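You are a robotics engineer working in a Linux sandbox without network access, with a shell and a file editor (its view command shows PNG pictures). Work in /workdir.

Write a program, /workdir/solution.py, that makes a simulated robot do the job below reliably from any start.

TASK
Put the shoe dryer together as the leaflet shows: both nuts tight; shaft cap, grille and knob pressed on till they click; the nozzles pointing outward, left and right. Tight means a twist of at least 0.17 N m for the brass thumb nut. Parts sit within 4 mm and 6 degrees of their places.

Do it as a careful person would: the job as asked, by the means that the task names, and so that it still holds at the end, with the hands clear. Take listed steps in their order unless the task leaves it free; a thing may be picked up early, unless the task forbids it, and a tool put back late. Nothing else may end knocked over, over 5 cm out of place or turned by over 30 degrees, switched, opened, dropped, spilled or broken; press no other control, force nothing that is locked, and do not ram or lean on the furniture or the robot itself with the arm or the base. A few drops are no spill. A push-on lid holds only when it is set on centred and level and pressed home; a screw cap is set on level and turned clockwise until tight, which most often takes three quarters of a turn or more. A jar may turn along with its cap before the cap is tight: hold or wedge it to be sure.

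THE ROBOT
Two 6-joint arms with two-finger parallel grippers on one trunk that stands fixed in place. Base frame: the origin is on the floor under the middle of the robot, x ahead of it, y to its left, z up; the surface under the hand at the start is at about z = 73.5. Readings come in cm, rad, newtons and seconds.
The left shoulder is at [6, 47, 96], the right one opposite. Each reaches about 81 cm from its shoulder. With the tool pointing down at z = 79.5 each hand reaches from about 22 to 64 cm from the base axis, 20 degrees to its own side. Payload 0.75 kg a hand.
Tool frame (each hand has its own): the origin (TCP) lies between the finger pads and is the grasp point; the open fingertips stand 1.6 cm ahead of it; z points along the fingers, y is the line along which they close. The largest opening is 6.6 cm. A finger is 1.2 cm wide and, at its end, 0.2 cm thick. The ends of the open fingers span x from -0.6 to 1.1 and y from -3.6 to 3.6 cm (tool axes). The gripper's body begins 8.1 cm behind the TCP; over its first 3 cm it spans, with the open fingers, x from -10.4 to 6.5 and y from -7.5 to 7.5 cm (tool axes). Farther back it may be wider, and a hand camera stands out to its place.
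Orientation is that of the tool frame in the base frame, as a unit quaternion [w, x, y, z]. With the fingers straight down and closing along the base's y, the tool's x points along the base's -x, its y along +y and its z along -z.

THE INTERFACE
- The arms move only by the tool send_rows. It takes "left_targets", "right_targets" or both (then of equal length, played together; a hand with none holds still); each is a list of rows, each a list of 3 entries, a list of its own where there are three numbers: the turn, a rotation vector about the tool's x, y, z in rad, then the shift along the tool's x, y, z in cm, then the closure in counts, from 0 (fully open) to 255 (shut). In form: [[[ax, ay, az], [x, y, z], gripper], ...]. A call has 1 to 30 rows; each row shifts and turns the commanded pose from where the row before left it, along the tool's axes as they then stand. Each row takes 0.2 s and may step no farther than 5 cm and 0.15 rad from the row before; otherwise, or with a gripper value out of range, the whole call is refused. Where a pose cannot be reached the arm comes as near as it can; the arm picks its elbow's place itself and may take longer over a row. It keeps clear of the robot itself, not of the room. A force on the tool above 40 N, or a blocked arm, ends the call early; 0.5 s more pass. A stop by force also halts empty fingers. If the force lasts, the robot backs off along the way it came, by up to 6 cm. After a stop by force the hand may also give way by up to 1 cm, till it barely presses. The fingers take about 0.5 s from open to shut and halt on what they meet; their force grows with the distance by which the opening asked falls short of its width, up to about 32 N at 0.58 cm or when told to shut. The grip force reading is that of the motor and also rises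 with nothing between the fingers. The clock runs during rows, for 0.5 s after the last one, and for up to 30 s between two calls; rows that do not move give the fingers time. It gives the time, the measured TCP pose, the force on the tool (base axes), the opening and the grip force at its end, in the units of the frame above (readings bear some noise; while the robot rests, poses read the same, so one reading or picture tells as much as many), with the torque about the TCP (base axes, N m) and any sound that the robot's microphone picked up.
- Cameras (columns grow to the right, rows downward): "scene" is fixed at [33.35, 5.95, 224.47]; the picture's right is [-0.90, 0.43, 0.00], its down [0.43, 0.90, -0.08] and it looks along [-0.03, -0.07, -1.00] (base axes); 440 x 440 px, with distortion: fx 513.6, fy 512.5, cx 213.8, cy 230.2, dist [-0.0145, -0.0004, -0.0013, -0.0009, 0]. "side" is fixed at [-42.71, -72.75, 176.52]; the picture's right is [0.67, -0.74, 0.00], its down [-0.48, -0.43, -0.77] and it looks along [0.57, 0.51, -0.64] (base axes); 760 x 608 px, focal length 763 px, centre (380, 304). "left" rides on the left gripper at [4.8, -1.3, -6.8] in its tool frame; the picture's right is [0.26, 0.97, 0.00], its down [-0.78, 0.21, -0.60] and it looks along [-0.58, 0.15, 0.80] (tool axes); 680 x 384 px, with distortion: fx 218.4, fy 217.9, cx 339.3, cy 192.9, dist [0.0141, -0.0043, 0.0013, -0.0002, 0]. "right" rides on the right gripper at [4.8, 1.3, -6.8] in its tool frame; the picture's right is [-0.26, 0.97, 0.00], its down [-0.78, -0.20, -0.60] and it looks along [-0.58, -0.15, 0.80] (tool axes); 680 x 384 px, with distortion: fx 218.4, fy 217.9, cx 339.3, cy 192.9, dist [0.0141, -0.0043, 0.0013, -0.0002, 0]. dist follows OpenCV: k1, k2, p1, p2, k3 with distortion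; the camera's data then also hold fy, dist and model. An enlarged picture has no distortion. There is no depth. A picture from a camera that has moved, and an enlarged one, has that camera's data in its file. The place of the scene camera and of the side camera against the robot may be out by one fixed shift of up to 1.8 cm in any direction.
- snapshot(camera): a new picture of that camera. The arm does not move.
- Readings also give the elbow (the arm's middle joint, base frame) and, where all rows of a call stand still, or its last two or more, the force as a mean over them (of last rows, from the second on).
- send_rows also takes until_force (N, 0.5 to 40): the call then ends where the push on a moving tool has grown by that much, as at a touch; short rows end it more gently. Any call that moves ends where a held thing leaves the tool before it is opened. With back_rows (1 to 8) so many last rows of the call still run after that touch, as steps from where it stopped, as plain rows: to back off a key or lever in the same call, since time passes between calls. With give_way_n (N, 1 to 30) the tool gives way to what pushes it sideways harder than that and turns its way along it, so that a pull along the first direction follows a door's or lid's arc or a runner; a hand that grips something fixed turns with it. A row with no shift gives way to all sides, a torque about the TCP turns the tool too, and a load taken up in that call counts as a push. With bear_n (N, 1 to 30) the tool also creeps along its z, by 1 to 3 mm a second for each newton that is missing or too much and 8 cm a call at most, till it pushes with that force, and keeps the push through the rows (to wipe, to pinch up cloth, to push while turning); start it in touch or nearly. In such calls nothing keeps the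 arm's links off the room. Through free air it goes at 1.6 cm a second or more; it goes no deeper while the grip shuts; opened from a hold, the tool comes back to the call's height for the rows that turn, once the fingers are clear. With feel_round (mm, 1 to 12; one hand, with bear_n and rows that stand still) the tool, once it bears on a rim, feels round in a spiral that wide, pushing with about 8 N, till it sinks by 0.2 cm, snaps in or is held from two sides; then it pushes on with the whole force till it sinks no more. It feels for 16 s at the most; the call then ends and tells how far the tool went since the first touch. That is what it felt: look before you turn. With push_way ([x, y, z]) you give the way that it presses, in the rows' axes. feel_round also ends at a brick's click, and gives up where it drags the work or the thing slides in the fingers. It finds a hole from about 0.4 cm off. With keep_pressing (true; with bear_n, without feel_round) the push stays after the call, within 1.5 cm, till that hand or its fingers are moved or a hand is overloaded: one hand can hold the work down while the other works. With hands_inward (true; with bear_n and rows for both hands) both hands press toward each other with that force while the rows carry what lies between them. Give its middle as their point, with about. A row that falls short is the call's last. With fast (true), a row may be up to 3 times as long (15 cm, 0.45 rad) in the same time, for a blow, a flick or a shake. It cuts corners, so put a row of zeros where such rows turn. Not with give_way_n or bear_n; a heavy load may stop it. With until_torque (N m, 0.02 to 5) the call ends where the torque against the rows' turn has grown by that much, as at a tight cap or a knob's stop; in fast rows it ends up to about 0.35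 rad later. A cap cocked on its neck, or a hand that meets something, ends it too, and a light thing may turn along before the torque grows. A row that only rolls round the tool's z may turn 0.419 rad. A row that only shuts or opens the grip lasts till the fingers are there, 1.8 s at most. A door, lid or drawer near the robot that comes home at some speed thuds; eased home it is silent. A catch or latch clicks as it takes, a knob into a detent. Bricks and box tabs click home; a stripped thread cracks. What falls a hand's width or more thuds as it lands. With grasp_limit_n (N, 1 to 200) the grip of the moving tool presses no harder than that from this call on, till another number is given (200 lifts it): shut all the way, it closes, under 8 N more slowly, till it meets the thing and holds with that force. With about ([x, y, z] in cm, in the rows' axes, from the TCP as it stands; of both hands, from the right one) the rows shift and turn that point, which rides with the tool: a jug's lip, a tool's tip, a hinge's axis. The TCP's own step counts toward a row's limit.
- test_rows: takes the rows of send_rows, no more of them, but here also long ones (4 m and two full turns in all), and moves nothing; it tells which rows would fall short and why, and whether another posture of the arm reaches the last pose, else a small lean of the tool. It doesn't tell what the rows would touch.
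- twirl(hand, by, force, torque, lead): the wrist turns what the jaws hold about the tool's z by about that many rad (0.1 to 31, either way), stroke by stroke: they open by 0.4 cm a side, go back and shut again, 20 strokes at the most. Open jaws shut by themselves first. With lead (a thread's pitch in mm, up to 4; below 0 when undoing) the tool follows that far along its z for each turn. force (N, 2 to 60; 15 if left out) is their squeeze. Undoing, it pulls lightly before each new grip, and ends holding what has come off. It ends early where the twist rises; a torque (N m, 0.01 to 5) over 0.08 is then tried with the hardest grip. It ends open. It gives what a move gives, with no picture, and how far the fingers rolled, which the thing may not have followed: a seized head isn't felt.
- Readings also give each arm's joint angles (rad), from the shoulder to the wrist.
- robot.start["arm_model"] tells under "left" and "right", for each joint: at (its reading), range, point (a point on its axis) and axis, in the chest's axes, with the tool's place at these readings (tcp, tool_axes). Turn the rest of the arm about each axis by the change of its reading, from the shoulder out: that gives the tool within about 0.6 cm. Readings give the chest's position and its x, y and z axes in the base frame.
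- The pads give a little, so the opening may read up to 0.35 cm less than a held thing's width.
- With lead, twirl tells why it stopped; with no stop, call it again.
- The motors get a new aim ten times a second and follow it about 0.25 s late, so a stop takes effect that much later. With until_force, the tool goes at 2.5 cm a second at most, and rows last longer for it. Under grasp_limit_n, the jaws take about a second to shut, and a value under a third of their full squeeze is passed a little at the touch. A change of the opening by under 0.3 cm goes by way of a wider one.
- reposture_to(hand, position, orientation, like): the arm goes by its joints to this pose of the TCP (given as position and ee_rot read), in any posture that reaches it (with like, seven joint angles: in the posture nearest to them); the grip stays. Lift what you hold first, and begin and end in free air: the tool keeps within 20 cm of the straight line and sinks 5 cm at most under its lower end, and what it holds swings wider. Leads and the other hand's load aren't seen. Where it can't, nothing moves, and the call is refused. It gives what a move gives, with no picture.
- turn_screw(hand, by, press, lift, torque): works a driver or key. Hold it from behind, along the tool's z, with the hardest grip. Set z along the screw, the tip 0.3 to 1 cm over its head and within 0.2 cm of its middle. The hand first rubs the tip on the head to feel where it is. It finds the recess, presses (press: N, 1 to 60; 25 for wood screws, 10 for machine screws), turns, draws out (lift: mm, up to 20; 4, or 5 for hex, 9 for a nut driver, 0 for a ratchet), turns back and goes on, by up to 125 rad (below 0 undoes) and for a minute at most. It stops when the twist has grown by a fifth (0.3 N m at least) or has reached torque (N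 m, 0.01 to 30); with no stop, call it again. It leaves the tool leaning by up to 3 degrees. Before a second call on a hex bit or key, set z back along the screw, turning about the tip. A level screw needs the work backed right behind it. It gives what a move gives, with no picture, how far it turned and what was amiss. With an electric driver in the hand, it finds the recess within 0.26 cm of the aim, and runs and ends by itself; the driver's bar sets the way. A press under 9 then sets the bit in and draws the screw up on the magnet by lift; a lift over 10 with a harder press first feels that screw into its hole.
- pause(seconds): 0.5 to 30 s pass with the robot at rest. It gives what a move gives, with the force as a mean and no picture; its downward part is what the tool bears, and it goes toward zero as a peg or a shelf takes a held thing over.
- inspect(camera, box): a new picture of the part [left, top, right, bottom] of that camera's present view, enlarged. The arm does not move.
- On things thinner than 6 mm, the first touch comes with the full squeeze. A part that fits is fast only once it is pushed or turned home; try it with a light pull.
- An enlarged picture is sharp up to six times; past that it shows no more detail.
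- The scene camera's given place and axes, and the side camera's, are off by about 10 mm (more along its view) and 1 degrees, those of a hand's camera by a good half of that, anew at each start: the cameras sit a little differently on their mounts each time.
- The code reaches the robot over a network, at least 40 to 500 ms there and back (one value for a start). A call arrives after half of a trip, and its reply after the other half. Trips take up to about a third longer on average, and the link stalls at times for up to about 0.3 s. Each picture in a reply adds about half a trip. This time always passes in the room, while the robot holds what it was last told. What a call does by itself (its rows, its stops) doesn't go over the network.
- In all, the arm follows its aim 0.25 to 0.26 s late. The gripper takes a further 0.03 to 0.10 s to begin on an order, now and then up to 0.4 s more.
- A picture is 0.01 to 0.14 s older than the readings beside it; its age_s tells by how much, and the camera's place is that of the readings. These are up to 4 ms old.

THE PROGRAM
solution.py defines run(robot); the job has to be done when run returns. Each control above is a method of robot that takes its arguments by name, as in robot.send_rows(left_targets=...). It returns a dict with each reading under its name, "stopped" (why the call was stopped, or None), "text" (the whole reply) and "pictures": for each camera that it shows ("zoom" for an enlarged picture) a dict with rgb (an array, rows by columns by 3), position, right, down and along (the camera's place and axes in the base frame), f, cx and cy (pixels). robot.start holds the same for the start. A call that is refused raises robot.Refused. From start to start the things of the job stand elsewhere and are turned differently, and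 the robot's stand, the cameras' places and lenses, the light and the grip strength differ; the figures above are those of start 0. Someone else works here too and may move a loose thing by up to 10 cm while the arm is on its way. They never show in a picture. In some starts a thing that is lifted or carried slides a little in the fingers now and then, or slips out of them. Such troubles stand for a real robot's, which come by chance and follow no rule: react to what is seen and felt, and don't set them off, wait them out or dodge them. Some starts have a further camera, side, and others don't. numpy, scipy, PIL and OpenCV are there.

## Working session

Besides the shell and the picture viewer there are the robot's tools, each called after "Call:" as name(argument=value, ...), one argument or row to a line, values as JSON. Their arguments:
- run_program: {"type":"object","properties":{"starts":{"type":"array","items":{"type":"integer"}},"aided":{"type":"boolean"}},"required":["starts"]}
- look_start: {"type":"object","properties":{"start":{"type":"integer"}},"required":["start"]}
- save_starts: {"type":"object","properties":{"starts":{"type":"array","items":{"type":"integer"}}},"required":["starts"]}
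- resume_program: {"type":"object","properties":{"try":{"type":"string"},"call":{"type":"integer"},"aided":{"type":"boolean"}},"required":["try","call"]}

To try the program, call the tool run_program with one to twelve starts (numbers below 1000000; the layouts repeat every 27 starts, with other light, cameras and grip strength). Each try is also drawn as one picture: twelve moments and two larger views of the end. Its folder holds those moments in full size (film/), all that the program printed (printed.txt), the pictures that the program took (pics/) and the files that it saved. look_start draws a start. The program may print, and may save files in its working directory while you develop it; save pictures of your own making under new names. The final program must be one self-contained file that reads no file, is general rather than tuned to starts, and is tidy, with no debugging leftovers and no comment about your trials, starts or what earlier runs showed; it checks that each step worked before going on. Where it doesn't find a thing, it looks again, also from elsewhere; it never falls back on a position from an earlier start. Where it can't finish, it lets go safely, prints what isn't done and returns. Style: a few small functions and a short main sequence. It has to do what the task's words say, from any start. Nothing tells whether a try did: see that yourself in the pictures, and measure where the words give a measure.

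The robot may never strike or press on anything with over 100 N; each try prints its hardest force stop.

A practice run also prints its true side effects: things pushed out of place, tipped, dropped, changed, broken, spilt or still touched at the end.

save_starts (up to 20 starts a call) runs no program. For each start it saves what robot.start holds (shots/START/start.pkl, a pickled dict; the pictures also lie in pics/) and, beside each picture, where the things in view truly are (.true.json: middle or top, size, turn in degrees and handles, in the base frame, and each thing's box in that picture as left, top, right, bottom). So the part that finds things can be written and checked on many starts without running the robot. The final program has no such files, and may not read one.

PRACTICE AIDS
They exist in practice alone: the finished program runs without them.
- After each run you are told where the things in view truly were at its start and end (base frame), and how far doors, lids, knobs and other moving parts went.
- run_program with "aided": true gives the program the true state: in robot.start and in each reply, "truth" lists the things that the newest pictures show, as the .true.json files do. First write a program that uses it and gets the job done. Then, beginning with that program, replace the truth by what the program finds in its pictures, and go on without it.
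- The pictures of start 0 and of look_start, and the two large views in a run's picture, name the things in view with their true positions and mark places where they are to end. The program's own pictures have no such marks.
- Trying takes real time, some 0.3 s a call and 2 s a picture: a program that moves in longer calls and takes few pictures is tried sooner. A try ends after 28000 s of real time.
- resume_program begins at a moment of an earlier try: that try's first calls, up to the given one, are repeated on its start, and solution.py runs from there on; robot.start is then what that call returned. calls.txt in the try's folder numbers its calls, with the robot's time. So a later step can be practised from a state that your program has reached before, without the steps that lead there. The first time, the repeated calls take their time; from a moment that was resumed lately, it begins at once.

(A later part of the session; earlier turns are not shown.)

```bash
cd /workdir && cat src/j_hands.py
```

```text
# ---------------------------------------------------------------- picking up and putting on

TIGHT_TWIST = 0.24
THREAD_ANGLE = 39.0


def unspun(kind, T, like):
    """A round thing's pose T, turned about its axis to be nearest to another."""
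    return pose(T[:3, 3], between(like[:3, 2], T[:3, 2]) @ like[:3, :3]) if kind in ROUND else T


def hover_over(thing, tool):
    """The tool drawn back till its fingertips are clear of the thing."""
    return backed(tool, 3.6 - carry(inv(tool) @ thing.T, thing.shape.corners)[:, 2].min())


def track(cell, arm, thing, reach, tilt=None, guesses=()):
    """Measure a resting thing's pose from close by; tell whether it was seen."""
    view = cell.screened(arm.look(thing.middle(), thing.shape.radius + reach), thing)
    tilt = tilt or (8 if thing.kind == "nozzle" else 0.7)
    unsure, nearer = doubt((2, 2, 0.3), (tilt, tilt, 15)), unit(view.eye - thing.middle())
    fits = [locate(thing.shape, [view], T, unsure, 0.4) for T in guesses]
    for depth in 0, 0.7, -0.7:
        fits.append(locate(thing.shape, [view], shifted(thing.T, depth * nearer), unsure, reach))
        if fits[-1].score > 0.55:
            break
    fit = max(fits, key=lambda fit: fit.score * (fit.count >= 40) + 0.04 * (fit in fits[:len(guesses)]))
    print("  track", thing.kind, round(fit.score, 2), fit.count, offset(fit.T, thing.T)[:3], offset(fit.T, thing.T)[3:] / DEG)  #dbg
    show(view, (thing.shape, fit.T))  #dbg
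    if fit.score < 0.37 or fit.count < 40:
        return False
    thing.T = unspun(thing.kind, fit.T, thing.T)
    return True


def check_hold(cell, arm, view=None, reach=0.6):
    """Measure how the load sits in the fingers; tell by what angle it has turned in them."""
    thing, before, axes = arm.load, arm.load.T, arm.tool()[:3, :3]
    view = cell.screened(copy.copy(view or arm.look(thing.middle(), thing.shape.radius + 0.6)), thing)
    fit = locate(thing.shape, [view], before, doubt((0.4, 0.15, 0.3), (2, 3, 3), axes), reach)
    slips, swings = (0, -6, 6, -12, 12, -20, 20, -30, 30), range(40, 330, 12) if thing.kind in TOP_HEAVY else ()
    for least, angles in (max(0.5, 0.85 * arm.match), slips), (0.41, swings):
        if fit.score < least:
            turned = [nudged(before, np.r_[0, 0, 0, a * DEG * axes[:, 1]], carry(arm.tool(), UP)) for a in angles]
            slid = [locate(thing.shape, [view], T, doubt((1, 0.2, 1), 5, axes), 1.5, 1) for T in turned]
            fit = max([fit] + slid, key=lambda f: f.score * min(1, f.count / (0.8 * fit.count + 1)) + 0.08 * (f is fit)
                      - 0.5 * (thing.shape.radius < 2) * norm(offset(f.T, before)[3:]))
    print("  hold", round(fit.score, 2), fit.count, arm.width, offset(inv(arm.tool()) @ fit.T, arm.held) * np.r_[1, 1, 1, [1 / DEG] * 3])  #dbg
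    show(view, (thing.shape, fit.T))  #dbg
    if fit.score > 0.3:
        thing.T = unspun(thing.kind, fit.T, before)
        arm.held, arm.match = inv(arm.tool()) @ thing.T, fit.score
    angle = norm(offset(thing.T, before)[3:])
    if angle > 22 * DEG:
        raise Trouble(f"the {thing.kind} has swung round in the fingers")
    return angle


def roomy_opening(cell, thing, tool, slacks):
    """The widest of these openings for which there is room round a thing."""
    terrain, tool = cell.bench.terrain(thing), raised(tool, 0.4)
    widths = [opening(thing.kind, slack) for slack in slacks]
    return max((w for w in widths if terrain.clearance(carry(tool, hand_points(w))) >= 0.4), default=opening(thing.kind))


def gripping(cell, thing, grip):
    """The tool's pose for a grip; on a nozzle, with the fingertips well clear of what it rests on."""
    tool, low = thing.T @ grip, max(TABLE - 0.2, carry(thing.T, thing.shape.corners)[:, 2].min())
    floor = low + (0.9 if cell.bench.on_housing(thing) else 0.5) if thing.kind == "nozzle" else 0
    return raised(tool, max(0, floor - carry(tool, hand_points(opening(thing.kind))[:12])[:, 2].min()))


def reach_for(cell, arm, thing, tool):
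    """Bring the open fingers round a thing, watching it on the way."""
    grip, tilt = inv(thing.T) @ tool, 5 if cell.bench.aloft(thing) and not thing.slot else None
    arm.closure = closure_for(roomy_opening(cell, thing, tool, (1.1, 1.45, 1.8)))
    cell.travel(arm, raised(hover_over(thing, tool), 1))
    for look, reach in enumerate((2.0, 1.0, 0.6, 0.6)):
        before = thing.middle()
        if not track(cell, arm, thing, reach, tilt):
            cell.bench.ghosts.append(thing)
            raise Trouble(f"the {thing.kind} is not where it was", thing)
        tool = gripping(cell, thing, grip)
        arm.glide(hover_over(thing, tool))
        if look and norm(thing.middle() - before) < 0.3:
            break
    arm.glide(backed(tool, 1.4), 1.0, until_force=12)
    if arm.ease(tool, 8) > (1.0 if thing.kind in TOP_HEAVY + ("pot",) else 0.6):
        arm.glide(hover_over(thing, arm.tool()), 1.0)
        raise Trouble(f"the fingers do not get round the {thing.kind}")
    print("  at pick", offset(arm.tool(), tool)[:3])  #dbg


def pick(cell, move):
    arm, thing = cell.use(move.side), move.thing
    reach_for(cell, arm, thing, move.pick)
    arm.load, arm.held, arm.match = thing, inv(arm.tool()) @ thing.T, 0.7
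    arm.grip(0)
    arm.follow(cell.rising(arm, arm.tool(), 4))
    arm.snapped = False
    check_hold(cell, arm)
    return arm


def tool_for(cell, arm, goal):
    """The tool's pose that brings the load to the goal, in the handiest of its like turns."""
    kind = arm.load.kind
    turns = range(0, 360, 6) if kind in ROUND else [0, 180] if kind == "filter" else [0]
    tools = np.array([goal @ flat(0, 0, 0, a * DEG) @ inv(arm.held) for a in turns])
    for terrain, lift in ((cell.bench.terrain(arm.load), 0), (cell.bench.terrain(arm.load), 0.8), (None, 0.8)):
        cost = efforts(arm.chain, raised(tools, lift), terrain, opening(kind))
        if cost.min() < np.inf:
            return tools[cost.argmin()]
    return tools[norm(arm.chain.wrist(tools), axis=1).argmin()]


def goal_for(cell, slot, like):
    """The slot's pose, in the one of its equal turns that is nearest to another pose."""
    goals = [cell.bench.housing.T @ slot.place @ flat(0, 0, 0, a) for a in (0, math.pi * (slot.kind == "filter"))]
    return unspun(slot.kind, min(goals, key=lambda T: norm(T - like)), like)


def sight_seat(cell, arm, slot):
    """The slot's pose and the load's, measured in one enlarged view."""
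    goal = goal_for(cell, slot, arm.load.T)
    rim = raised(goal, slot.rim - slot.place[2, 3])[:3, 3]
    view = arm.look((rim + arm.load.middle()) / 2, arm.load.shape.radius + 1.5 + norm(rim - arm.load.middle()) / 2)
    check_hold(cell, arm, view, 0.3)
    if slot.kind == "nozzle":
        base = min((t for t in cell.bench.things if t.slot and "tube" in t.kind), key=lambda t: norm(t.T[:2, 3] - goal[:2, 3]))
        shape, view, unsure, reach = base.shape, cell.screened(view, base), doubt((0.4, 0.4, 0.15), 0.7), 0.8
    else:
        base, (shape, view), unsure, reach = cell.bench.housing, cell.landmark(view), doubt((0.15, 0.15, 0.05), 0.2), 0.3
    fit = locate(shape, [view], base.T, unsure, reach)
    seen = unspun(base.kind, fit.T, base.T) @ inv(base.T) @ goal if fit.score > 0.3 else goal
    print("  seat", round(fit.score, 2), fit.count, offset(seen, goal)[:3], "load off", offset(arm.load.T, seen) * np.r_[1, 1, 1, [1 / DEG] * 3])  #dbg
    show(view, (shape, fit.T))  #dbg
    if fit.count > 150 and fit.score < 0.2 and slot.kind not in ("nozzle", "lid"):
        raise Trouble(f"the seat of the {slot.kind} is not where it was")
    if fit.count > 100 and fit.score < 0.2 and slot.kind == "nozzle":
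        raise Trouble(f"the {base.kind} is not on its spigot", base)
    return seen


def poise(cell, arm, slot, height):
    """Bring the load this high over its slot; tell the slot's pose as it is seen from there."""
    goal = sight_seat(cell, arm, slot)
    for _ in range(3):
        arm.glide(raised(goal, height) @ inv(arm.held), 0.7)
        goal = sight_seat(cell, arm, slot)
        if norm((goal - arm.load.T)[:2, 3]) < 0.7:
            break
    return goal


class Hunch:
    """Where to try next for a seat, beside the place at which it was seen along a line of sight."""

    def __init__(self, sight):
        steps = np.linspace(-0.6, 0.6, 31)
        self.spots, self.aim = np.stack(np.meshgrid(steps, steps), -1).reshape(-1, 2), np.zeros(2)
        spread = 0.09 ** 2 * np.eye(2) + 0.25 ** 2 * np.outer(sight[:2], sight[:2])
        self.odds = (1 + (self.spots @ inv(spread) * self.spots).sum(1) / 4) ** -3

    def rule_out(self, spot):
        far = norm(self.spots - spot, axis=1)
        self.odds *= 1 - 0.6 * np.exp(-(far / 0.16) ** 2)
        self.aim = self.spots[np.argmax(self.odds * np.exp(-far / 0.5))]


def creep(arm, goal, lift, calm, hunch):
    """Lower the load in small steps, steering it over its seat and feeling round; tell whether it went in."""
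    kind, touches, inside = arm.load.kind, 0, -0.4
    for step in range(45):
        miss, push = offset(goal, arm.load.T), arm.force[2] - calm
        height = -miss[2] - lift
        print("     ", step, -miss[:2], round(height, 2), arm.force, miss[3:] / DEG, hunch.aim)  #dbg
        if arm.snapped or height < inside:
            return arm.snapped or norm(miss[:2]) < 0.9
        if touches > (3 if kind in ("filter", "nozzle", "grille") else 14) or touches and norm(arm.force[:2]) > 15:
            break
        if push > 5 and height < 0.6:
            inside, touches = inside if touches else height - 0.22, touches + 1
            hunch.rule_out(-miss[:2])
        aside, tilt = miss[:2] + hunch.aim, miss[3:] - np.clip(miss[3:], -0.6 * DEG, 0.6 * DEG)
        over = touches or height < -0.1 or norm(aside) < 0.08 + 0.004 * step + 0.5 * max(height - 0.2, 0)
        sink = np.interp(push, (2, 5, 8, 11), (-max(0.14, 0.3 * height), -0.04, 0, 0.1)) if over else 0
        arm.nudge(np.r_[0.7 * aside, sink, 0.4 * tilt], arm.load.T[:3, 3])
    return kind in SNAPPING and height < (0.2 if kind == "grille" else -0.2)


def lower(arm, point, level, calm):
    """Take a point of the tool straight down till it clicks or bears on something at about this level."""
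    goal = np.r_[carry(arm.tool(), point)[:2], level]
    for _ in range(20):
        miss = goal - carry(arm.tool(), point)
        print("   lower", -miss, arm.force)  #dbg
        if arm.snapped or arm.force[2] - calm > 5 or miss[2] > 0.8:
            break
        aside = 0.7 * (miss[:2] - np.clip(miss[:2], -0.12, 0.12))
        arm.nudge(np.r_[aside, np.clip(0.4 * miss[2], -0.6, -0.15), 0, 0, 0], carry(arm.tool(), point))


def press(cell, arm, level, lift, calm):
    """Push the load down till it clicks or sits; tell whether it is in."""
    thing = arm.load
    if thing.kind == "filter" and check_hold(cell, arm) > 3 * DEG:
        return False
    lower(arm, arm.held[:3, 3], level, calm)
    for force in range(6, 18 if thing.kind in SNAPPING else 14, 2):
        if arm.snapped or thing.kind not in SNAPPING and thing.T[2, 3] < level + 0.25:
            break
        arm.bear(force * UP, arm.held[:3, 3])
        print("   press", force, round(thing.T[2, 3] - level, 2), arm.force, arm.lag / DEG)  #dbg
    if arm.snapped:
        return True
    check_hold(cell, arm)
    print("   in", round(thing.T[2, 3] - level, 2), thing.T[:3, 2])  #dbg
    return thing.T[2, 3] < level + min(0.6 * lift, 0.45) and angle_between(thing.T[:3, 2], UP) < 5 * DEG


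def let_go(cell, arm):
    """Open as wide as there is room, and draw back. The least pull would undo a click, so that push stays on."""
    thing, arm.load = arm.load, None
    if not arm.snapped:
        arm.relax()
    arm.grip(roomy_opening(cell, thing, arm.tool(), [1.1] if thing.kind == "cap" else (1.1, 1.5, 2.0, 2.6)))
    arm.glide(hover_over(thing, arm.tool()), 1.0)
    thing.fast = arm.snapped and thing.kind in SNAPPING


def put_down(cell, arm, goal):
    thing, tool = arm.load, tool_for(cell, arm, goal)
    goal, arm.snapped = tool @ arm.held, False
    cell.travel(arm, raised(tool, 3))
    check_hold(cell, arm)
    calm = arm.force[2]
    arm.glide(raised(goal, 1) @ inv(arm.held), 1.0, until_force=10)
    lower(arm, arm.held[:3, 3], goal[2, 3], calm)
    if thing.T[2, 3] > goal[2, 3] + 1:
        raise Trouble(f"something keeps the {thing.kind} off the table")
    let_go(cell, arm)
    if not track(cell, arm, thing, 1.5):
        raise Trouble(f"the {thing.kind} did not stay where it was put", thing)


def insert(cell, arm, slot):
    """Bring the load to its slot and put it in."""
    lift, hunch = slot.rim - slot.place[2, 3], None
    for attempt in range(3 if slot.kind == "lid" else 7):
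        above = raised(tool_for(cell, arm, cell.bench.housing.T @ slot.place), lift + 3)
        if not attempt or norm((above - arm.tool())[:3, 3]) > 1.5:
            cell.travel(arm, above)
        if slot.kind != "lid" and not cell.keep_sight(arm):
            continue
        goal, calm = poise(cell, arm, slot, lift + 0.8), arm.force[2]
        hunch = hunch or Hunch(unit((goal - arm.camera())[:3, 3]))
        cell.calibration.doubt_housing(0.1, 0.2 * DEG)
        if creep(arm, goal, lift, calm, hunch) and press(cell, arm, goal[2, 3], lift, calm):
            return
        arm.glide(raised(arm.tool(), goal[2, 3] + lift + 3 - arm.load.T[2, 3]), 0.7)
    raise Trouble(f"the {slot.kind} does not go in")


def confirm(cell, arm, thing, slot):
    """Look at a thing that should be in its slot, and note it as fitted if it is; tell whether it was seen."""
    if slot.kind != "lid":
        cell.sight_housing(arm, 3)
    goal = goal_for(cell, slot, thing.T)
    guesses = [goal @ flat(0, 0, 0, a * DEG) for a in ((0, -10, 10, -22, 22) if slot.kind == "nozzle" else [0])]
    if not thing.fast and not track(cell, arm, thing, 1.0, 2.5, guesses):
        return False
    goal = goal_for(cell, slot, thing.T)
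    miss = offset(thing.T, goal, thing.shape.middle)
    print("  FINAL", thing.kind, thing.fast, miss * np.r_[1, 1, 1, [1 / DEG] * 3])  #dbg
    sits = norm(miss[:2]) < 0.8 and miss[2] < 0.5 and abs(miss[3:]).max() < 4.5 * DEG
    if thing.fast or sits:
        thing.slot, thing.T = slot, goal
    elif norm(miss[:2]) < 0.8:
        thing.T[2, 3] = max(thing.T[2, 3], goal[2, 3])
    return True


def mount(cell, arm, slot):
    """Fit the load into its slot, let go and see that it sits."""
    thing = arm.load
    insert(cell, arm, slot)
    let_go(cell, arm)
    if not confirm(cell, arm, thing, slot):
        raise Trouble(f"the {thing.kind} is not to be seen in its place", thing)
    if not thing.slot:
        raise Trouble(f"the {thing.kind} does not sit right")


def push_home(cell, thing):
    """Press a seated part with the shut fingertips till it clicks."""
    top, before = thing.shape.corners[:, 2].max(), thing.T
    arm, tool = cell.approach(gazes(carry(thing.T, top * UP), [0]) @ pose(-TIPS), 0, thing)
    if not cell.keep_sight(arm):
        return
    arm.glide(raised(thing.T @ inv(before) @ tool, 1), 0.7)
    arm.glide(raised(thing.T @ inv(before) @ tool, 0.7))
    arm.snapped = False
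    lower(arm, TIPS, thing.T[2, 3] + top, arm.force[2])
    for force in range(6, 32, 2):
        if not arm.snapped:
            arm.bear(force * UP, TIPS)
            print("   push", force, carry(arm.tool(), TIPS) - carry(thing.T, top * UP), arm.force)  #dbg
    arm.relax()
    arm.glide(raised(arm.tool(), 3), 1.0)
    thing.fast = arm.snapped
    if not thing.fast:
        thing.slot = None
        raise Trouble(f"the {thing.kind} does not click")


def nut_pose(cell, nut):
    """Where a nut should be on its stud after the turns that it has had."""
    return raised(goal_for(cell, nut.slot, nut.T), -THREAD * min(1, nut.turned / THREAD_ANGLE))


def wrench(arm, place, idle):
    """Twist on in small steps with the hardest grip; tell whether the nut stands a tight twist."""
    arm.grip(0)
    aim = arm.q
    for _ in range(14):
        print("    wrench", round(arm.q[5], 3), "twist", round(arm.twist, 2), "idle", round(idle, 2), arm.force, arm.width)  #dbg
        if arm.twist > TIGHT_TWIST + max(idle, 0.04):
            return True
        last, aim = aim, arm.pivoted(aim + np.eye(6)[5] * (0.1 if arm.twist < 0.15 else 0.05), PADS, place)
        arm.lead(aim - last)
    return False


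def stroke(arm, nut, angle):
    """Grip the nut, turn it by up to this angle and open; tell whether it proved tight."""
    place, first = nut.T[:3, 3], arm.q[5]
    arm.sweep(first + 0.1, PADS, place)
    idle = arm.twist
    arm.grip(2.0)
    if nut.turned < 7:
        arm.nudge(np.array([0, 0, -0.12, 0, 0, 0]), place)
    stopped = arm.sweep(first + angle, PADS, place, until_torque=0.12)
    nut.turned += arm.q[5] - first - 0.1
    print("   stroke", round(nut.turned, 1), "twist", round(arm.twist, 2), "idle", round(idle, 2), arm.force, arm.width, str(stopped)[:70])  #dbg
    tight = "torque" in (stopped or "") and wrench(arm, place, idle)
    arm.grip(3.8)
    return tight


def tighten(cell, nut):
    """Run a nut down in strokes till it proves tight twice in a row."""
    top, nut.T, proofs = goal_for(cell, nut.slot, nut.T), nut_pose(cell, nut), 0
    cost, side, tool, angle = cell.bench.strokes(top, cell.bench.terrain(nut))
    if cost == np.inf:
        raise Trouble("no hand gets over the nut")
    print("TIGHTEN", side, round(cost, 1), angle, tool[:3, 2])  #dbg
    arm = cell.use(side)
    reach_for(cell, arm, nut, tool)
    first = arm.q[5]
    for _ in range(math.ceil(46 / angle) + 8):
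        proofs = proofs + 1 if stroke(arm, nut, angle) else 0
        arm.sweep(first, PADS, nut.T[:3, 3])
        if proofs == 2:
            break
        track(cell, arm, nut, 0.5)
        centred = shifted(tool, (nut.T - top)[:3, 3] * (1, 1, 0))
        print("   nut", offset(nut.T, nut_pose(cell, nut))[:3], "tool", offset(arm.tool(), centred, PADS) * np.r_[1, 1, 1, [1 / DEG] * 3])  #dbg
        if norm(offset(arm.tool(), centred, PADS) * (1, 1, 1, 7, 7, 7)) > 0.4:
            arm.ease(centred, 8)
    arm.glide(hover_over(nut, arm.tool()), 1.0)
    cell.calibration.doubt_housing(0.3, 1 * DEG)
    cell.sight_housing(arm, 3)
    seat = raised(goal_for(cell, nut.slot, nut.T), -THREAD)
    if not track(cell, arm, nut, 1.0, 0.7, [seat]):
        raise Trouble("the nut is not on its stud", nut)
    print("  TIGHT", proofs, round(nut.turned, 1), offset(nut.T, seat)[:3])  #dbg
    nut.fast = proofs == 2 and (nut.T[2, 3] < seat[2, 3] + 0.4 or nut.turned > 0.85 * THREAD_ANGLE)
    nut.T = seat
    if not nut.fast:
        raise Trouble("the nut is not tight yet")


def tug(cell, site):
    """Slide the housing to the site by one of its walls."""
    housing = cell.bench.housing
    site = pose(site[:3, 3], housing.T[:3, :3])
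    move = cell.bench.tugs(site, cell.bench.terrain())
    if move.cost == np.inf:
        raise Trouble("no hand gets at the housing's wall")
    arm, grip = cell.use(move.side), inv(housing.T) @ move.pick
    arm.closure = closure_for(2.2)
    cell.travel(arm, backed(move.pick, 5))
    if not cell.keep_sight(arm):
        raise Trouble("the housing is not where it was")
    arm.glide(backed(housing.T @ grip, 3))
    if arm.ease(housing.T @ grip, 8) < 0.7:
        arm.grip(0)
        grip = inv(housing.T) @ arm.tool()
        arm.glide(site @ grip, 1.0)
        print("  tugged", offset(arm.tool(), site @ grip) * np.r_[1, 1, 1, [1 / DEG] * 3], arm.force, arm.reply["stopped"])  #dbg
        arm.relax()
        cell.calibration.doubt_housing(1.5, 6 * DEG, arm.tool() @ inv(grip))
        cell.shift_housing(cell.calibration.housing())
        arm.grip(2.2)
    arm.glide(backed(arm.tool(), 5))
    cell.study_housing(move.side)
```

```bash
cd /workdir && cat src/k_job.py src/i_cell.py
```

```text
# ---------------------------------------------------------------- the job

def carry_out(cell, move):
    if move.cost == np.inf:
        raise Trouble("there is no way to get at the part")
    print("MOVE", move.thing.kind, move.side, bool(move.slot), round(move.cost, 1), move.pick[:3, 3], move.pick[:3, 2], move.goal[:3, 3])  #dbg
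    if move.slot and move.slot.kind == "lid":
        arm = cell.use(move.side)
        cell.travel(arm, raised(move.goal @ inv(move.thing.T) @ move.pick, 5))
        cell.keep_sight(arm)
    arm = pick(cell, move)
    if move.slot:
        mount(cell, arm, move.slot)
    else:
        put_down(cell, arm, move.goal)


def free_hands(cell):
    """Set down whatever is held."""
    for arm in cell.arms.values():
        if arm.load:
            put_down(cell, arm, cell.bench.parking(arm.load, arm.chain, arm.held))
        elif arm.width < 1.5:
            arm.grip(1.8)


def look_for_lost(cell, thing, slot):
    """Look from close by for a thing that was lost over the housing: in its slot, then beside it."""
    bench, place, slot, thing.slot = cell.bench, thing.middle(), thing.slot or slot, None
    bench.things = [other for other in bench.things if other is not thing]
    over = box_gaps(bench.housing.T, place[None, :2])[0] < 2 and thing.T[2, 3] > TABLE + 0.3
    if over and slot and slot.kind == thing.kind:
        thing.T = goal_for(cell, slot, thing.T)
        if confirm(cell, cell.peer(thing.middle(), np.array([6, 9, 13]) + thing.shape.radius), thing, slot):
            return bench.things.append(thing)
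    if thing.kind == "lid":
        cell.find_lid()
    elif over:
        level = FEET + (DECK if bench.fitted(SLOTS["lid"][0]) else 0.55)
        arm = cell.peer(np.r_[place[:2], TABLE + level], (14, 18, 24))
        cell.scan(arm, thing.kind, (bench.housing.middle(), 15), level)


def recover(cell, lost, slot):
    """After trouble: empty the hands, and find out where everything is."""
    free_hands(cell)
    while lost:
        look_for_lost(cell, lost.pop(), slot)
    cell.take_stock()


def persist(cell, step, done, slot=None):
    """Repeat a step till it is done."""
    troubles, lost, shaken = 0, [], False
    for _ in range(20):
        try:
            if shaken:
                recover(cell, lost, slot)
            if done():
                return
            shaken = False
            step()
        except Trouble as trouble:
            print("Trouble:", trouble)
            troubles, shaken = troubles + 1, True
            lost += [trouble.lost] if trouble.lost else []
            cell.bench.failed += [cell.arms[cell.busy].tool()] if cell.busy else []
            if troubles > 6:
                raise
    raise Trouble("the parts keep being in each other's way")


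def bring_in_reach(cell):
    """Clear a way and slide the housing to where the arms can do every step."""
    bench = cell.bench
    for kind in GRIPS:
        for _ in range(bench.missing(kind)):
            cell.search(kind)
    site = bench.best_site()
    bench.reserved = bench.swept(site)
    print("SITE", bench.housing.T[:3, 3], site[:3, 3])  #dbg

    def step():
        way = [thing for thing in bench.loose() if bench.in_path(site, carry(thing.T, thing.shape.corners))]
        carry_out(cell, cheapest(bench.aside(thing, []) for thing in way)) if way else tug(cell, site)

    persist(cell, step, lambda: norm((bench.housing.T - site)[:2, 3]) < 1.5)
    bench.reserved = []


def is_done(bench, slot):
    thing = bench.fitted(slot)
    return thing is not None and (thing.fast or slot.kind not in SNAPPING + ("nut",))


def fill(cell, slot):
    """Get a slot's part in and fast, after seeing to any of an earlier step that has come loose."""
    earlier = itertools.takewhile(lambda slots: all(other is not slot for other in slots), SLOTS.values())
    earlier = list(itertools.chain(*earlier))

    def step():
        for other in earlier:
            if not is_done(cell.bench, other):
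                return fill(cell, other)
        if cell.bench.fitted(slot):
            return (tighten if slot.kind == "nut" else push_home)(cell, cell.bench.fitted(slot))
        if not cell.bench.loose(slot.kind):
            cell.take_stock()
        if not cell.bench.loose(slot.kind):
            cell.search(slot.kind)
        move = cell.bench.next_move(slot)
        carry_out(cell, move)
        if move.slot is not slot:
            move.thing.slot = None

    persist(cell, step, lambda: is_done(cell.bench, slot), slot)
    print("== done", slot.kind, "call", cell.robot.n, "cpu", round(time.process_time()), "wall", round(time.time() - T0))  #dbg


def review(cell):
    """See from above that no nozzle has been brushed since it was put on; look closer at any that seems so."""
    bench, view = cell.bench, cell.overview()
    housing = cell.fit_housing(view, 0, ON_TABLE).T
    for slot in SLOTS["nozzle"]:
        nozzle, T = bench.fitted(slot), housing @ slot.place
        view.blockers = [hull for thing in bench.things if thing is not nozzle for hull in thing.hulls()]
        fit = locate(nozzle.shape, [view], T, doubt((1, 1, 0.1), (1, 1, 15)), 1.0)
        print("  REVIEW", round(fit.score, 2), offset(fit.T, T) * np.r_[1, 1, 1, [1 / DEG] * 3])  #dbg
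        if fit.score < 0.25 or abs(offset(fit.T, T)[5]) > 4 * DEG:
            look_for_lost(cell, nozzle, slot)
            fill(cell, slot)


def stand_down(cell):
    """Leave the hands empty and clear, as far as that can be done."""
    for step in (free_hands, free_hands, lambda cell: cell.use(None)):
        try:
            step(cell)
        except (Trouble, ValueError, cell.robot.Refused) as trouble:
            print("Trouble:", trouble)


def run(robot):
    cell = Cell(robot)
    try:
        cell.start()
        save(cell, "survey")  #dbg
        bring_in_reach(cell)
        for slots in SLOTS.values():
            for slot in cell.bench.in_order(slots):
                fill(cell, slot)
        review(cell)
    except (Trouble, ValueError, robot.Refused) as trouble:
        import traceback; traceback.print_exc(file=sys.stdout)  #dbg
        print("Stopped:", trouble)
    stand_down(cell)
    undone = [slot.kind for slot in ALL_SLOTS if not is_done(cell.bench, slot)]
    print("Not done: " + ", ".join(undone) if undone else "The shoe dryer is put together.")


# ---------------------------------------------------------------- looking round and getting about

ON_TABLE = doubt((3, 3, 0.05), (0.1, 0.1, 6))


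def mosaic(robot, name):
    """A fixed camera's view at three times its size, put together from enlarged parts."""
    height, width = robot.start["pictures"][name]["rgb"].shape[:2]
    w, h = width // 3 + 2, height // 3 + 2
    tiles = [robot.inspect(camera=name, box=[u, v, u + w, v + h])["pictures"]["zoom"]
             for u in (0, (width - w) // 2, width - w) for v in (0, (height - h) // 2, height - h)]
    whole = dict(tiles[0], rgb=np.zeros((3 * height, 3 * width, 3), np.uint8), f=3 * robot.start["pictures"][name]["f"])
    whole["cx"], whole["cy"] = (tiles[0][c] * whole["f"] / tiles[0]["f"] for c in ("cx", "cy"))
    for tile in tiles:
        k = whole["f"] / tile["f"]
        place = np.array([[k, 0, whole["cx"] - k * tile["cx"]], [0, k, whole["cy"] - k * tile["cy"]]])
        cv2.warpAffine(tile["rgb"], place, (3 * width, 3 * height), whole["rgb"], cv2.INTER_LINEAR, cv2.BORDER_TRANSPARENT)
    return whole


def gazes(target, distances):
    """Tool poses that point at a place from above."""
    return np.array([pose(target, about_z(way * DEG) @ about_y(lean * DEG) @ about_z(spin * DEG) @ DOWNWARD) @ pose((0, 0, -far))
                     for far in distances for lean in (0, 15, 30, 45) for way in range(0, 360 if lean else 1, 30)
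                     for spin in range(0, 360, 30)])


class Cell:
    """The robot at its bench."""

    def __init__(self, robot):
        self.robot, self.calibration = robot, Calibration(robot.start)
        self.bench, self.busy, self.edge = Bench(self.calibration.chains), None, None
        self.arms = {side: Arm(robot, side, self.calibration, self.bench) for side in SIDES}

    def rest_pose(self, arm):
        """A pose aside, or farther back where the arm would hide much of the table from the scene camera."""
        eye, table = self.calibration.mounts["scene"][:3, 3], table_grid(3, (20, 70), (-51, 52)).reshape(-1, 3)
        near, far = (pose((x, math.copysign(y, arm.chain.shoulder[1]), 106), DOWNWARD) for x, y in ((24, 66), (2, 80)))
        hidden = [np.any([hull.hides(table, eye) for hull in arm.hulls(arm.chain.joints(T))], 0).mean() for T in (near, far)]
        return far if hidden[0] > hidden[1] + 0.015 else near

    def use(self, side):
        """Hand out one arm, with the other out of its way; with no side, both are."""
        if self.busy not in (None, side):
            self.travel(self.arms[self.busy], self.rest_pose(self.arms[self.busy]))
        self.busy = side
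        return self.arms.get(side)

    def rising(self, arm, T, height):
        """Joint angles from T upward, drawn in where the arm's reach ends."""
        path = []
        for rise in np.arange(2, height + 1, 2):
            P = raised(T, rise)
            wrist = arm.chain.wrist(P)
            if wrist[2] > 48:
                break
            most = math.sqrt(max(58.5, norm(arm.chain.wrist(T))) ** 2 - wrist[2] ** 2)
            path.append(arm.joints_for(shifted(P, np.r_[wrist[:2] * min(0, most / norm(wrist[:2]) - 1), 0])))
        return path

    def travel(self, arm, T):
        """Go to T up, across and down, by the roomiest way."""
        terrain = self.bench.terrain(arm.load)
        points = hand_points(round(arm.width, 1))
        if arm.load:
            points = np.r_[points, carry(arm.held, np.r_[arm.load.shape.corners, arm.load.shape.edges[::6, :3]])]

        def risk(path, spare):
            if not path:
                return 0
            tools = np.array([arm.tool(q) for q in path])
            room = terrain.clearance(carry_all(tools, points) - spare * UP)
            room[terrain.clearance(arm.chain.forearm(tools)) < 2.6] = -1
            return np.where(room < 0, 50, 1 / (room + 0.2) - 0.26).sum() + 0.03 * len(path)

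        ups, downs = ([[q] + self.rising(arm, P, h) for h in (0, 4, 8, 12, 18, 24)]
                      for q, P in ((arm.q, arm.tool()), (arm.joints_for(T), T)))
        ups, downs = ([(risk(path[1:], 0), path) for path in paths] for paths in (ups, downs))
        ways = []
        for (up_risk, up), (down_risk, down) in itertools.product(ups, downs):
            across = steps_between(up[-1], down[-1], STRIDE)
            ways.append((up_risk + down_risk + risk(up[-1:] + across, 2.5), up[1:] + across + down[-2::-1]))
        cost, path = min(ways, key=lambda way: way[0])
        print("  travel", arm.side, T[:3, 3], "risk", round(cost, 1), len(path))  #dbg
        stopped = arm.follow(path)
        if stopped:
            raise Trouble(f"the {arm.side} arm was stopped: {stopped}")

    def screened(self, view, *without):
        """The view, knowing what else stands in it."""
        view.blockers = view.blockers + [hull for t in self.bench.things if t not in without for hull in t.hulls()]
        return view

    def shift_housing(self, T):
        """Take T as the housing's pose; what is fitted goes with it."""
        change = T @ inv(self.bench.housing.T)
        for thing in self.bench.things:
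            if thing.slot or thing.kind == "housing":
                thing.T = change @ thing.T

    def landmark(self, view):
        """The shape that the housing shows by now, and the view to see it in."""
        lid = [thing for thing in self.bench.all("lid") if thing.slot]
        return SHAPES["closed housing" if lid else "housing"], self.screened(view, self.bench.housing, *lid)

    def fit_housing(self, view, reach, unsure):
        """The housing's pose in a view: near where it was or, failing that, up to reach cm away."""
        (shape, view), T = self.landmark(view), self.bench.housing.T
        fit = locate(shape, [view], T, unsure, 1.0)
        if fit.score < 0.5 and reach:
            fits = [refine(shape, [view], S, S, unsure) for _, S in distinct(view.best_slides(shape, T, reach), 6)]
            fit = max([fit] + fits, key=lambda f: f.score * (f.count > 0.6 * fit.count) + 0.04 * (f is fit))
        print("  housing", round(fit.score, 2), fit.count, offset(fit.T, T)[:3], offset(fit.T, T)[3:] / DEG)  #dbg
        show(view, (shape, fit.T))  #dbg
        return fit

    def sight_housing(self, arm, reach):
        """Improve the calibration and the housing's place from the hand camera's view; tell how
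        far off the housing was: not at all where too little of it shows, endlessly where it is gone."""
        view, T = arm.look(), self.bench.housing.T
        fit = self.fit_housing(view, reach, doubt(0.7, 1) if self.calibration.settled else doubt(3, 5))
        if fit.count < 100 or fit.score < 0.35:
            return np.inf if fit.count > 200 else 0.0
        self.calibration.see_housing(arm.side, arm.q, view, fit)
        self.shift_housing(self.calibration.housing())
        arm.note(arm.reply)
        return norm(offset(fit.T, T) * (1, 1, 1, 10, 10, 10))

    def study_housing(self, side):
        """Look at the whole housing in postures that differ widely, till two views agree."""
        arm, offs = self.use(side), []
        for _ in range(6):
            tools = gazes(carry(self.bench.housing.T, (0, 0, 4)), (20, 25))
            spins = arm.chain.joints(tools)[:, 5]
            cost = efforts(arm.chain, raised(tools, -6), self.bench.terrain(arm.load), OPEN)
            cost += arm.chain.strain(tools) + 0.5 * abs(spins - arm.q[5])
            cost += sum(3 * np.exp(-((spins - spin) / 0.9) ** 2) for spin, _ in offs)
            self.travel(arm, tools[cost.argmin()])
            offs.append((arm.q[5], self.sight_housing(arm, 12)))
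            if len(offs) > 1 and 0 < offs[-1][1] < 0.8:
                return
        raise Trouble(f"the {side} hand's camera does not find the housing")

    def keep_sight(self, arm):
        """Tell whether the housing is where it was; if not, go and find it anew."""
        steady = self.sight_housing(arm, 3) < 1.2
        if not steady:
            self.study_housing(arm.side)
        return steady

    def overview(self):
        """The scene camera's view, with the arms out of it."""
        self.use(None)
        blockers = PLATFORM.hulls + [hull for arm in self.arms.values() for hull in arm.hulls(arm.q)]
        view = Survey(mosaic(self.robot, "scene"), self.calibration.camera("scene"), blockers)
        view.edge = self.edge = self.edge or view.table_edge()
        view.ghosts = self.bench.ghosts
        view.dump = dict(rgb=view.rgb, f=view.f, cx=view.centre[0], cy=view.centre[1])  #dbg
        return view

    def calibrate(self):
        """Find the housing, and tune the cameras and both arms on it."""
        self.calibration.forget()
        self.bench.things = []
        for arm in self.arms.values():
            arm.find_fingers()
        view = self.overview()
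        T = next(iter(view.take("housing", 1)), None)
        if T is None:
            T = self.search("housing").T
        self.calibration.doubt_housing(0, 0, T)
        view.blockers = []
        self.calibration.see_housing("scene", None, view, refine(SHAPES["housing"], [view], T, T, doubt(1, 1)))
        self.bench.things = [Thing("housing", T)]
        for side in reversed(SIDES):
            self.study_housing(side)
        self.calibration.settled = True

    def take_stock(self):
        """Find the loose things on the table anew, keeping hidden ones; tell whether the housing is where it was."""
        bench, view = self.bench, self.overview()
        former = [thing for thing in bench.loose() if not bench.aloft(thing)]
        bench.things = [thing for thing in bench.things if thing not in former]
        fit = self.fit_housing(view, 12, ON_TABLE)
        change = offset(fit.T, bench.housing.T)
        moved = fit.score > 0.25 and (norm(change[:2]) > 0.8 or abs(change[5]) > 2 * DEG)
        if moved:
            self.calibration.doubt_housing(1.0, 2 * DEG, fit.T)
            self.shift_housing(self.calibration.housing())
        view.claim([hull for thing in bench.things if thing.kind not in ("rack", "stand") for hull in thing.hulls()])
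        for kind in list(KINDS)[1:]:
            if bench.missing(kind):
                bench.things += [Thing(kind, T) for T in view.take(kind, bench.missing(kind))]
            if kind == "lid":
                view.claim_backdrop()
        for thing in sorted(former, key=lambda t: view.free(carry(t.T, t.shape.body)).mean()):
            if bench.missing(thing.kind) and all(norm(thing.middle() - t.middle()) > 2.5 for t in bench.all(thing.kind)):
                bench.things.append(thing)
        bench.furnish()
        audit(self, view)  #dbg
        view.claim([hull for thing in bench.things for hull in thing.hulls()])
        bench.ground, bench.table = view.clutter(bench.grid)
        return not moved

    def start(self):
        """Take the arms aside, calibrate on a housing that stays put meanwhile, and find the parts."""
        for arm in self.arms.values():
            arm.swing(raised(arm.tool(), 6))
            arm.swing(self.rest_pose(arm))
        for _ in range(3):
            self.calibrate()
            if self.take_stock():
                break

    def approach(self, tools, width, *without):
        """Bring a hand, opened this wide, a little over the handiest of these poses; tell the arm and that pose."""
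        terrain = self.bench.terrain(*without)
        costs = {side: efforts(arm.chain, tools, terrain, width) + arm.chain.strain(raised(tools, 3))
                 + 0.5 * (side != self.busy) for side, arm in self.arms.items()}
        side = min(costs, key=lambda side: costs[side].min())
        if costs[side].min() == np.inf:
            raise Trouble("no hand gets to the place")
        arm, tool = self.use(side), tools[costs[side].argmin()]
        arm.closure = closure_for(width)
        self.travel(arm, raised(tool, 3))
        return arm, tool

    def peer(self, place, distances):
        """Bring a hand's camera over a place; tell the arm."""
        return self.approach(gazes(place - 3 * UP, distances) @ pose((distances[0] / 5, 0, 0)), OPEN)[0]

    def scan(self, arm, kind, near, level=0.0):
        """Look for one more thing of this kind in the hand camera's view, at a level over the table."""
        view = self.screened(arm.look(kind=Survey), *[t for t in self.bench.things if level and t.kind in ("housing", "lid")])
        view.claim(view.blockers)
        view.edge, view.level, view.ghosts = self.edge, level, self.bench.ghosts
        found = [Thing(kind, T) for T in view.take(kind, 1, near)]
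        for thing in found:
            rest = resting(kind, thing.T, level or None)
            thing.T = view.grounded(kind, thing.T, rest) if rest[2, 3] > thing.T[2, 3] else thing.T
        show(view, *[(t.shape, t.T) for t in found])  #dbg
        self.bench.things += found
        self.bench.furnish()
        return found

    def find_lid(self):
        """Find a lid that may have come down on other things: roughly from above, then from close by."""
        above, shape, guesses = self.overview(), SHAPES["lid"], []
        above.level = 3
        for T in above.take("lid", 1):
            self.bench.things.append(Thing("lid", raised(T, 3)))
            view = self.peer(T[:3, 3] + 3 * UP, (20, 24, 28)).look(kind=Survey)
            lid, view.level = self.bench.things.pop(), above.level
            for roll, pitch, foot in itertools.product(range(-30, 31, 10), range(-24, 25, 6), (0, 2, 4, 6.2, 8)):
                attitude = pose(axes=about_z(yaw_of(T)) @ turn(np.array([roll, pitch, 0]) * DEG))
                guesses += view.best_shifts(shape, above.grounded("lid", T, resting("lid", attitude, foot)), 2.0, 1)
            fits = [refine(shape, [view], S, S, doubt(2, 8)) for _, S in distinct(guesses, 40)]
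            fit = view.facing("lid", max(fits, key=lambda fit: fit.score * min(1, fit.count / 300), default=Fit(T)))
            print("  LID", round(fit.score, 2), fit.count, fit.T[:3, 3], fit.T[:3, 2], yaw_of(fit.T) / DEG, "rough", T[:3, 3])  #dbg
            show(view, (shape, fit.T))  #dbg
            if fit.score > 0.35:
                lid.T = fit.T
                self.bench.things.append(lid)

    def search(self, kind):
        """Go over the whole table with the hands' cameras for a thing that the fixed one does not show."""
        for x, y in [(32, 0), (34, 24), (34, 46), (56, 36), (56, 10), (56, -16), (56, -42), (34, -50), (34, -26)]:
            place = np.array([x, y, TABLE])
            for thing in self.scan(self.peer(place, (18, 24, 30)), kind, (place, 24)):
                return thing
        raise Trouble(f"no {kind} is to be seen")
```

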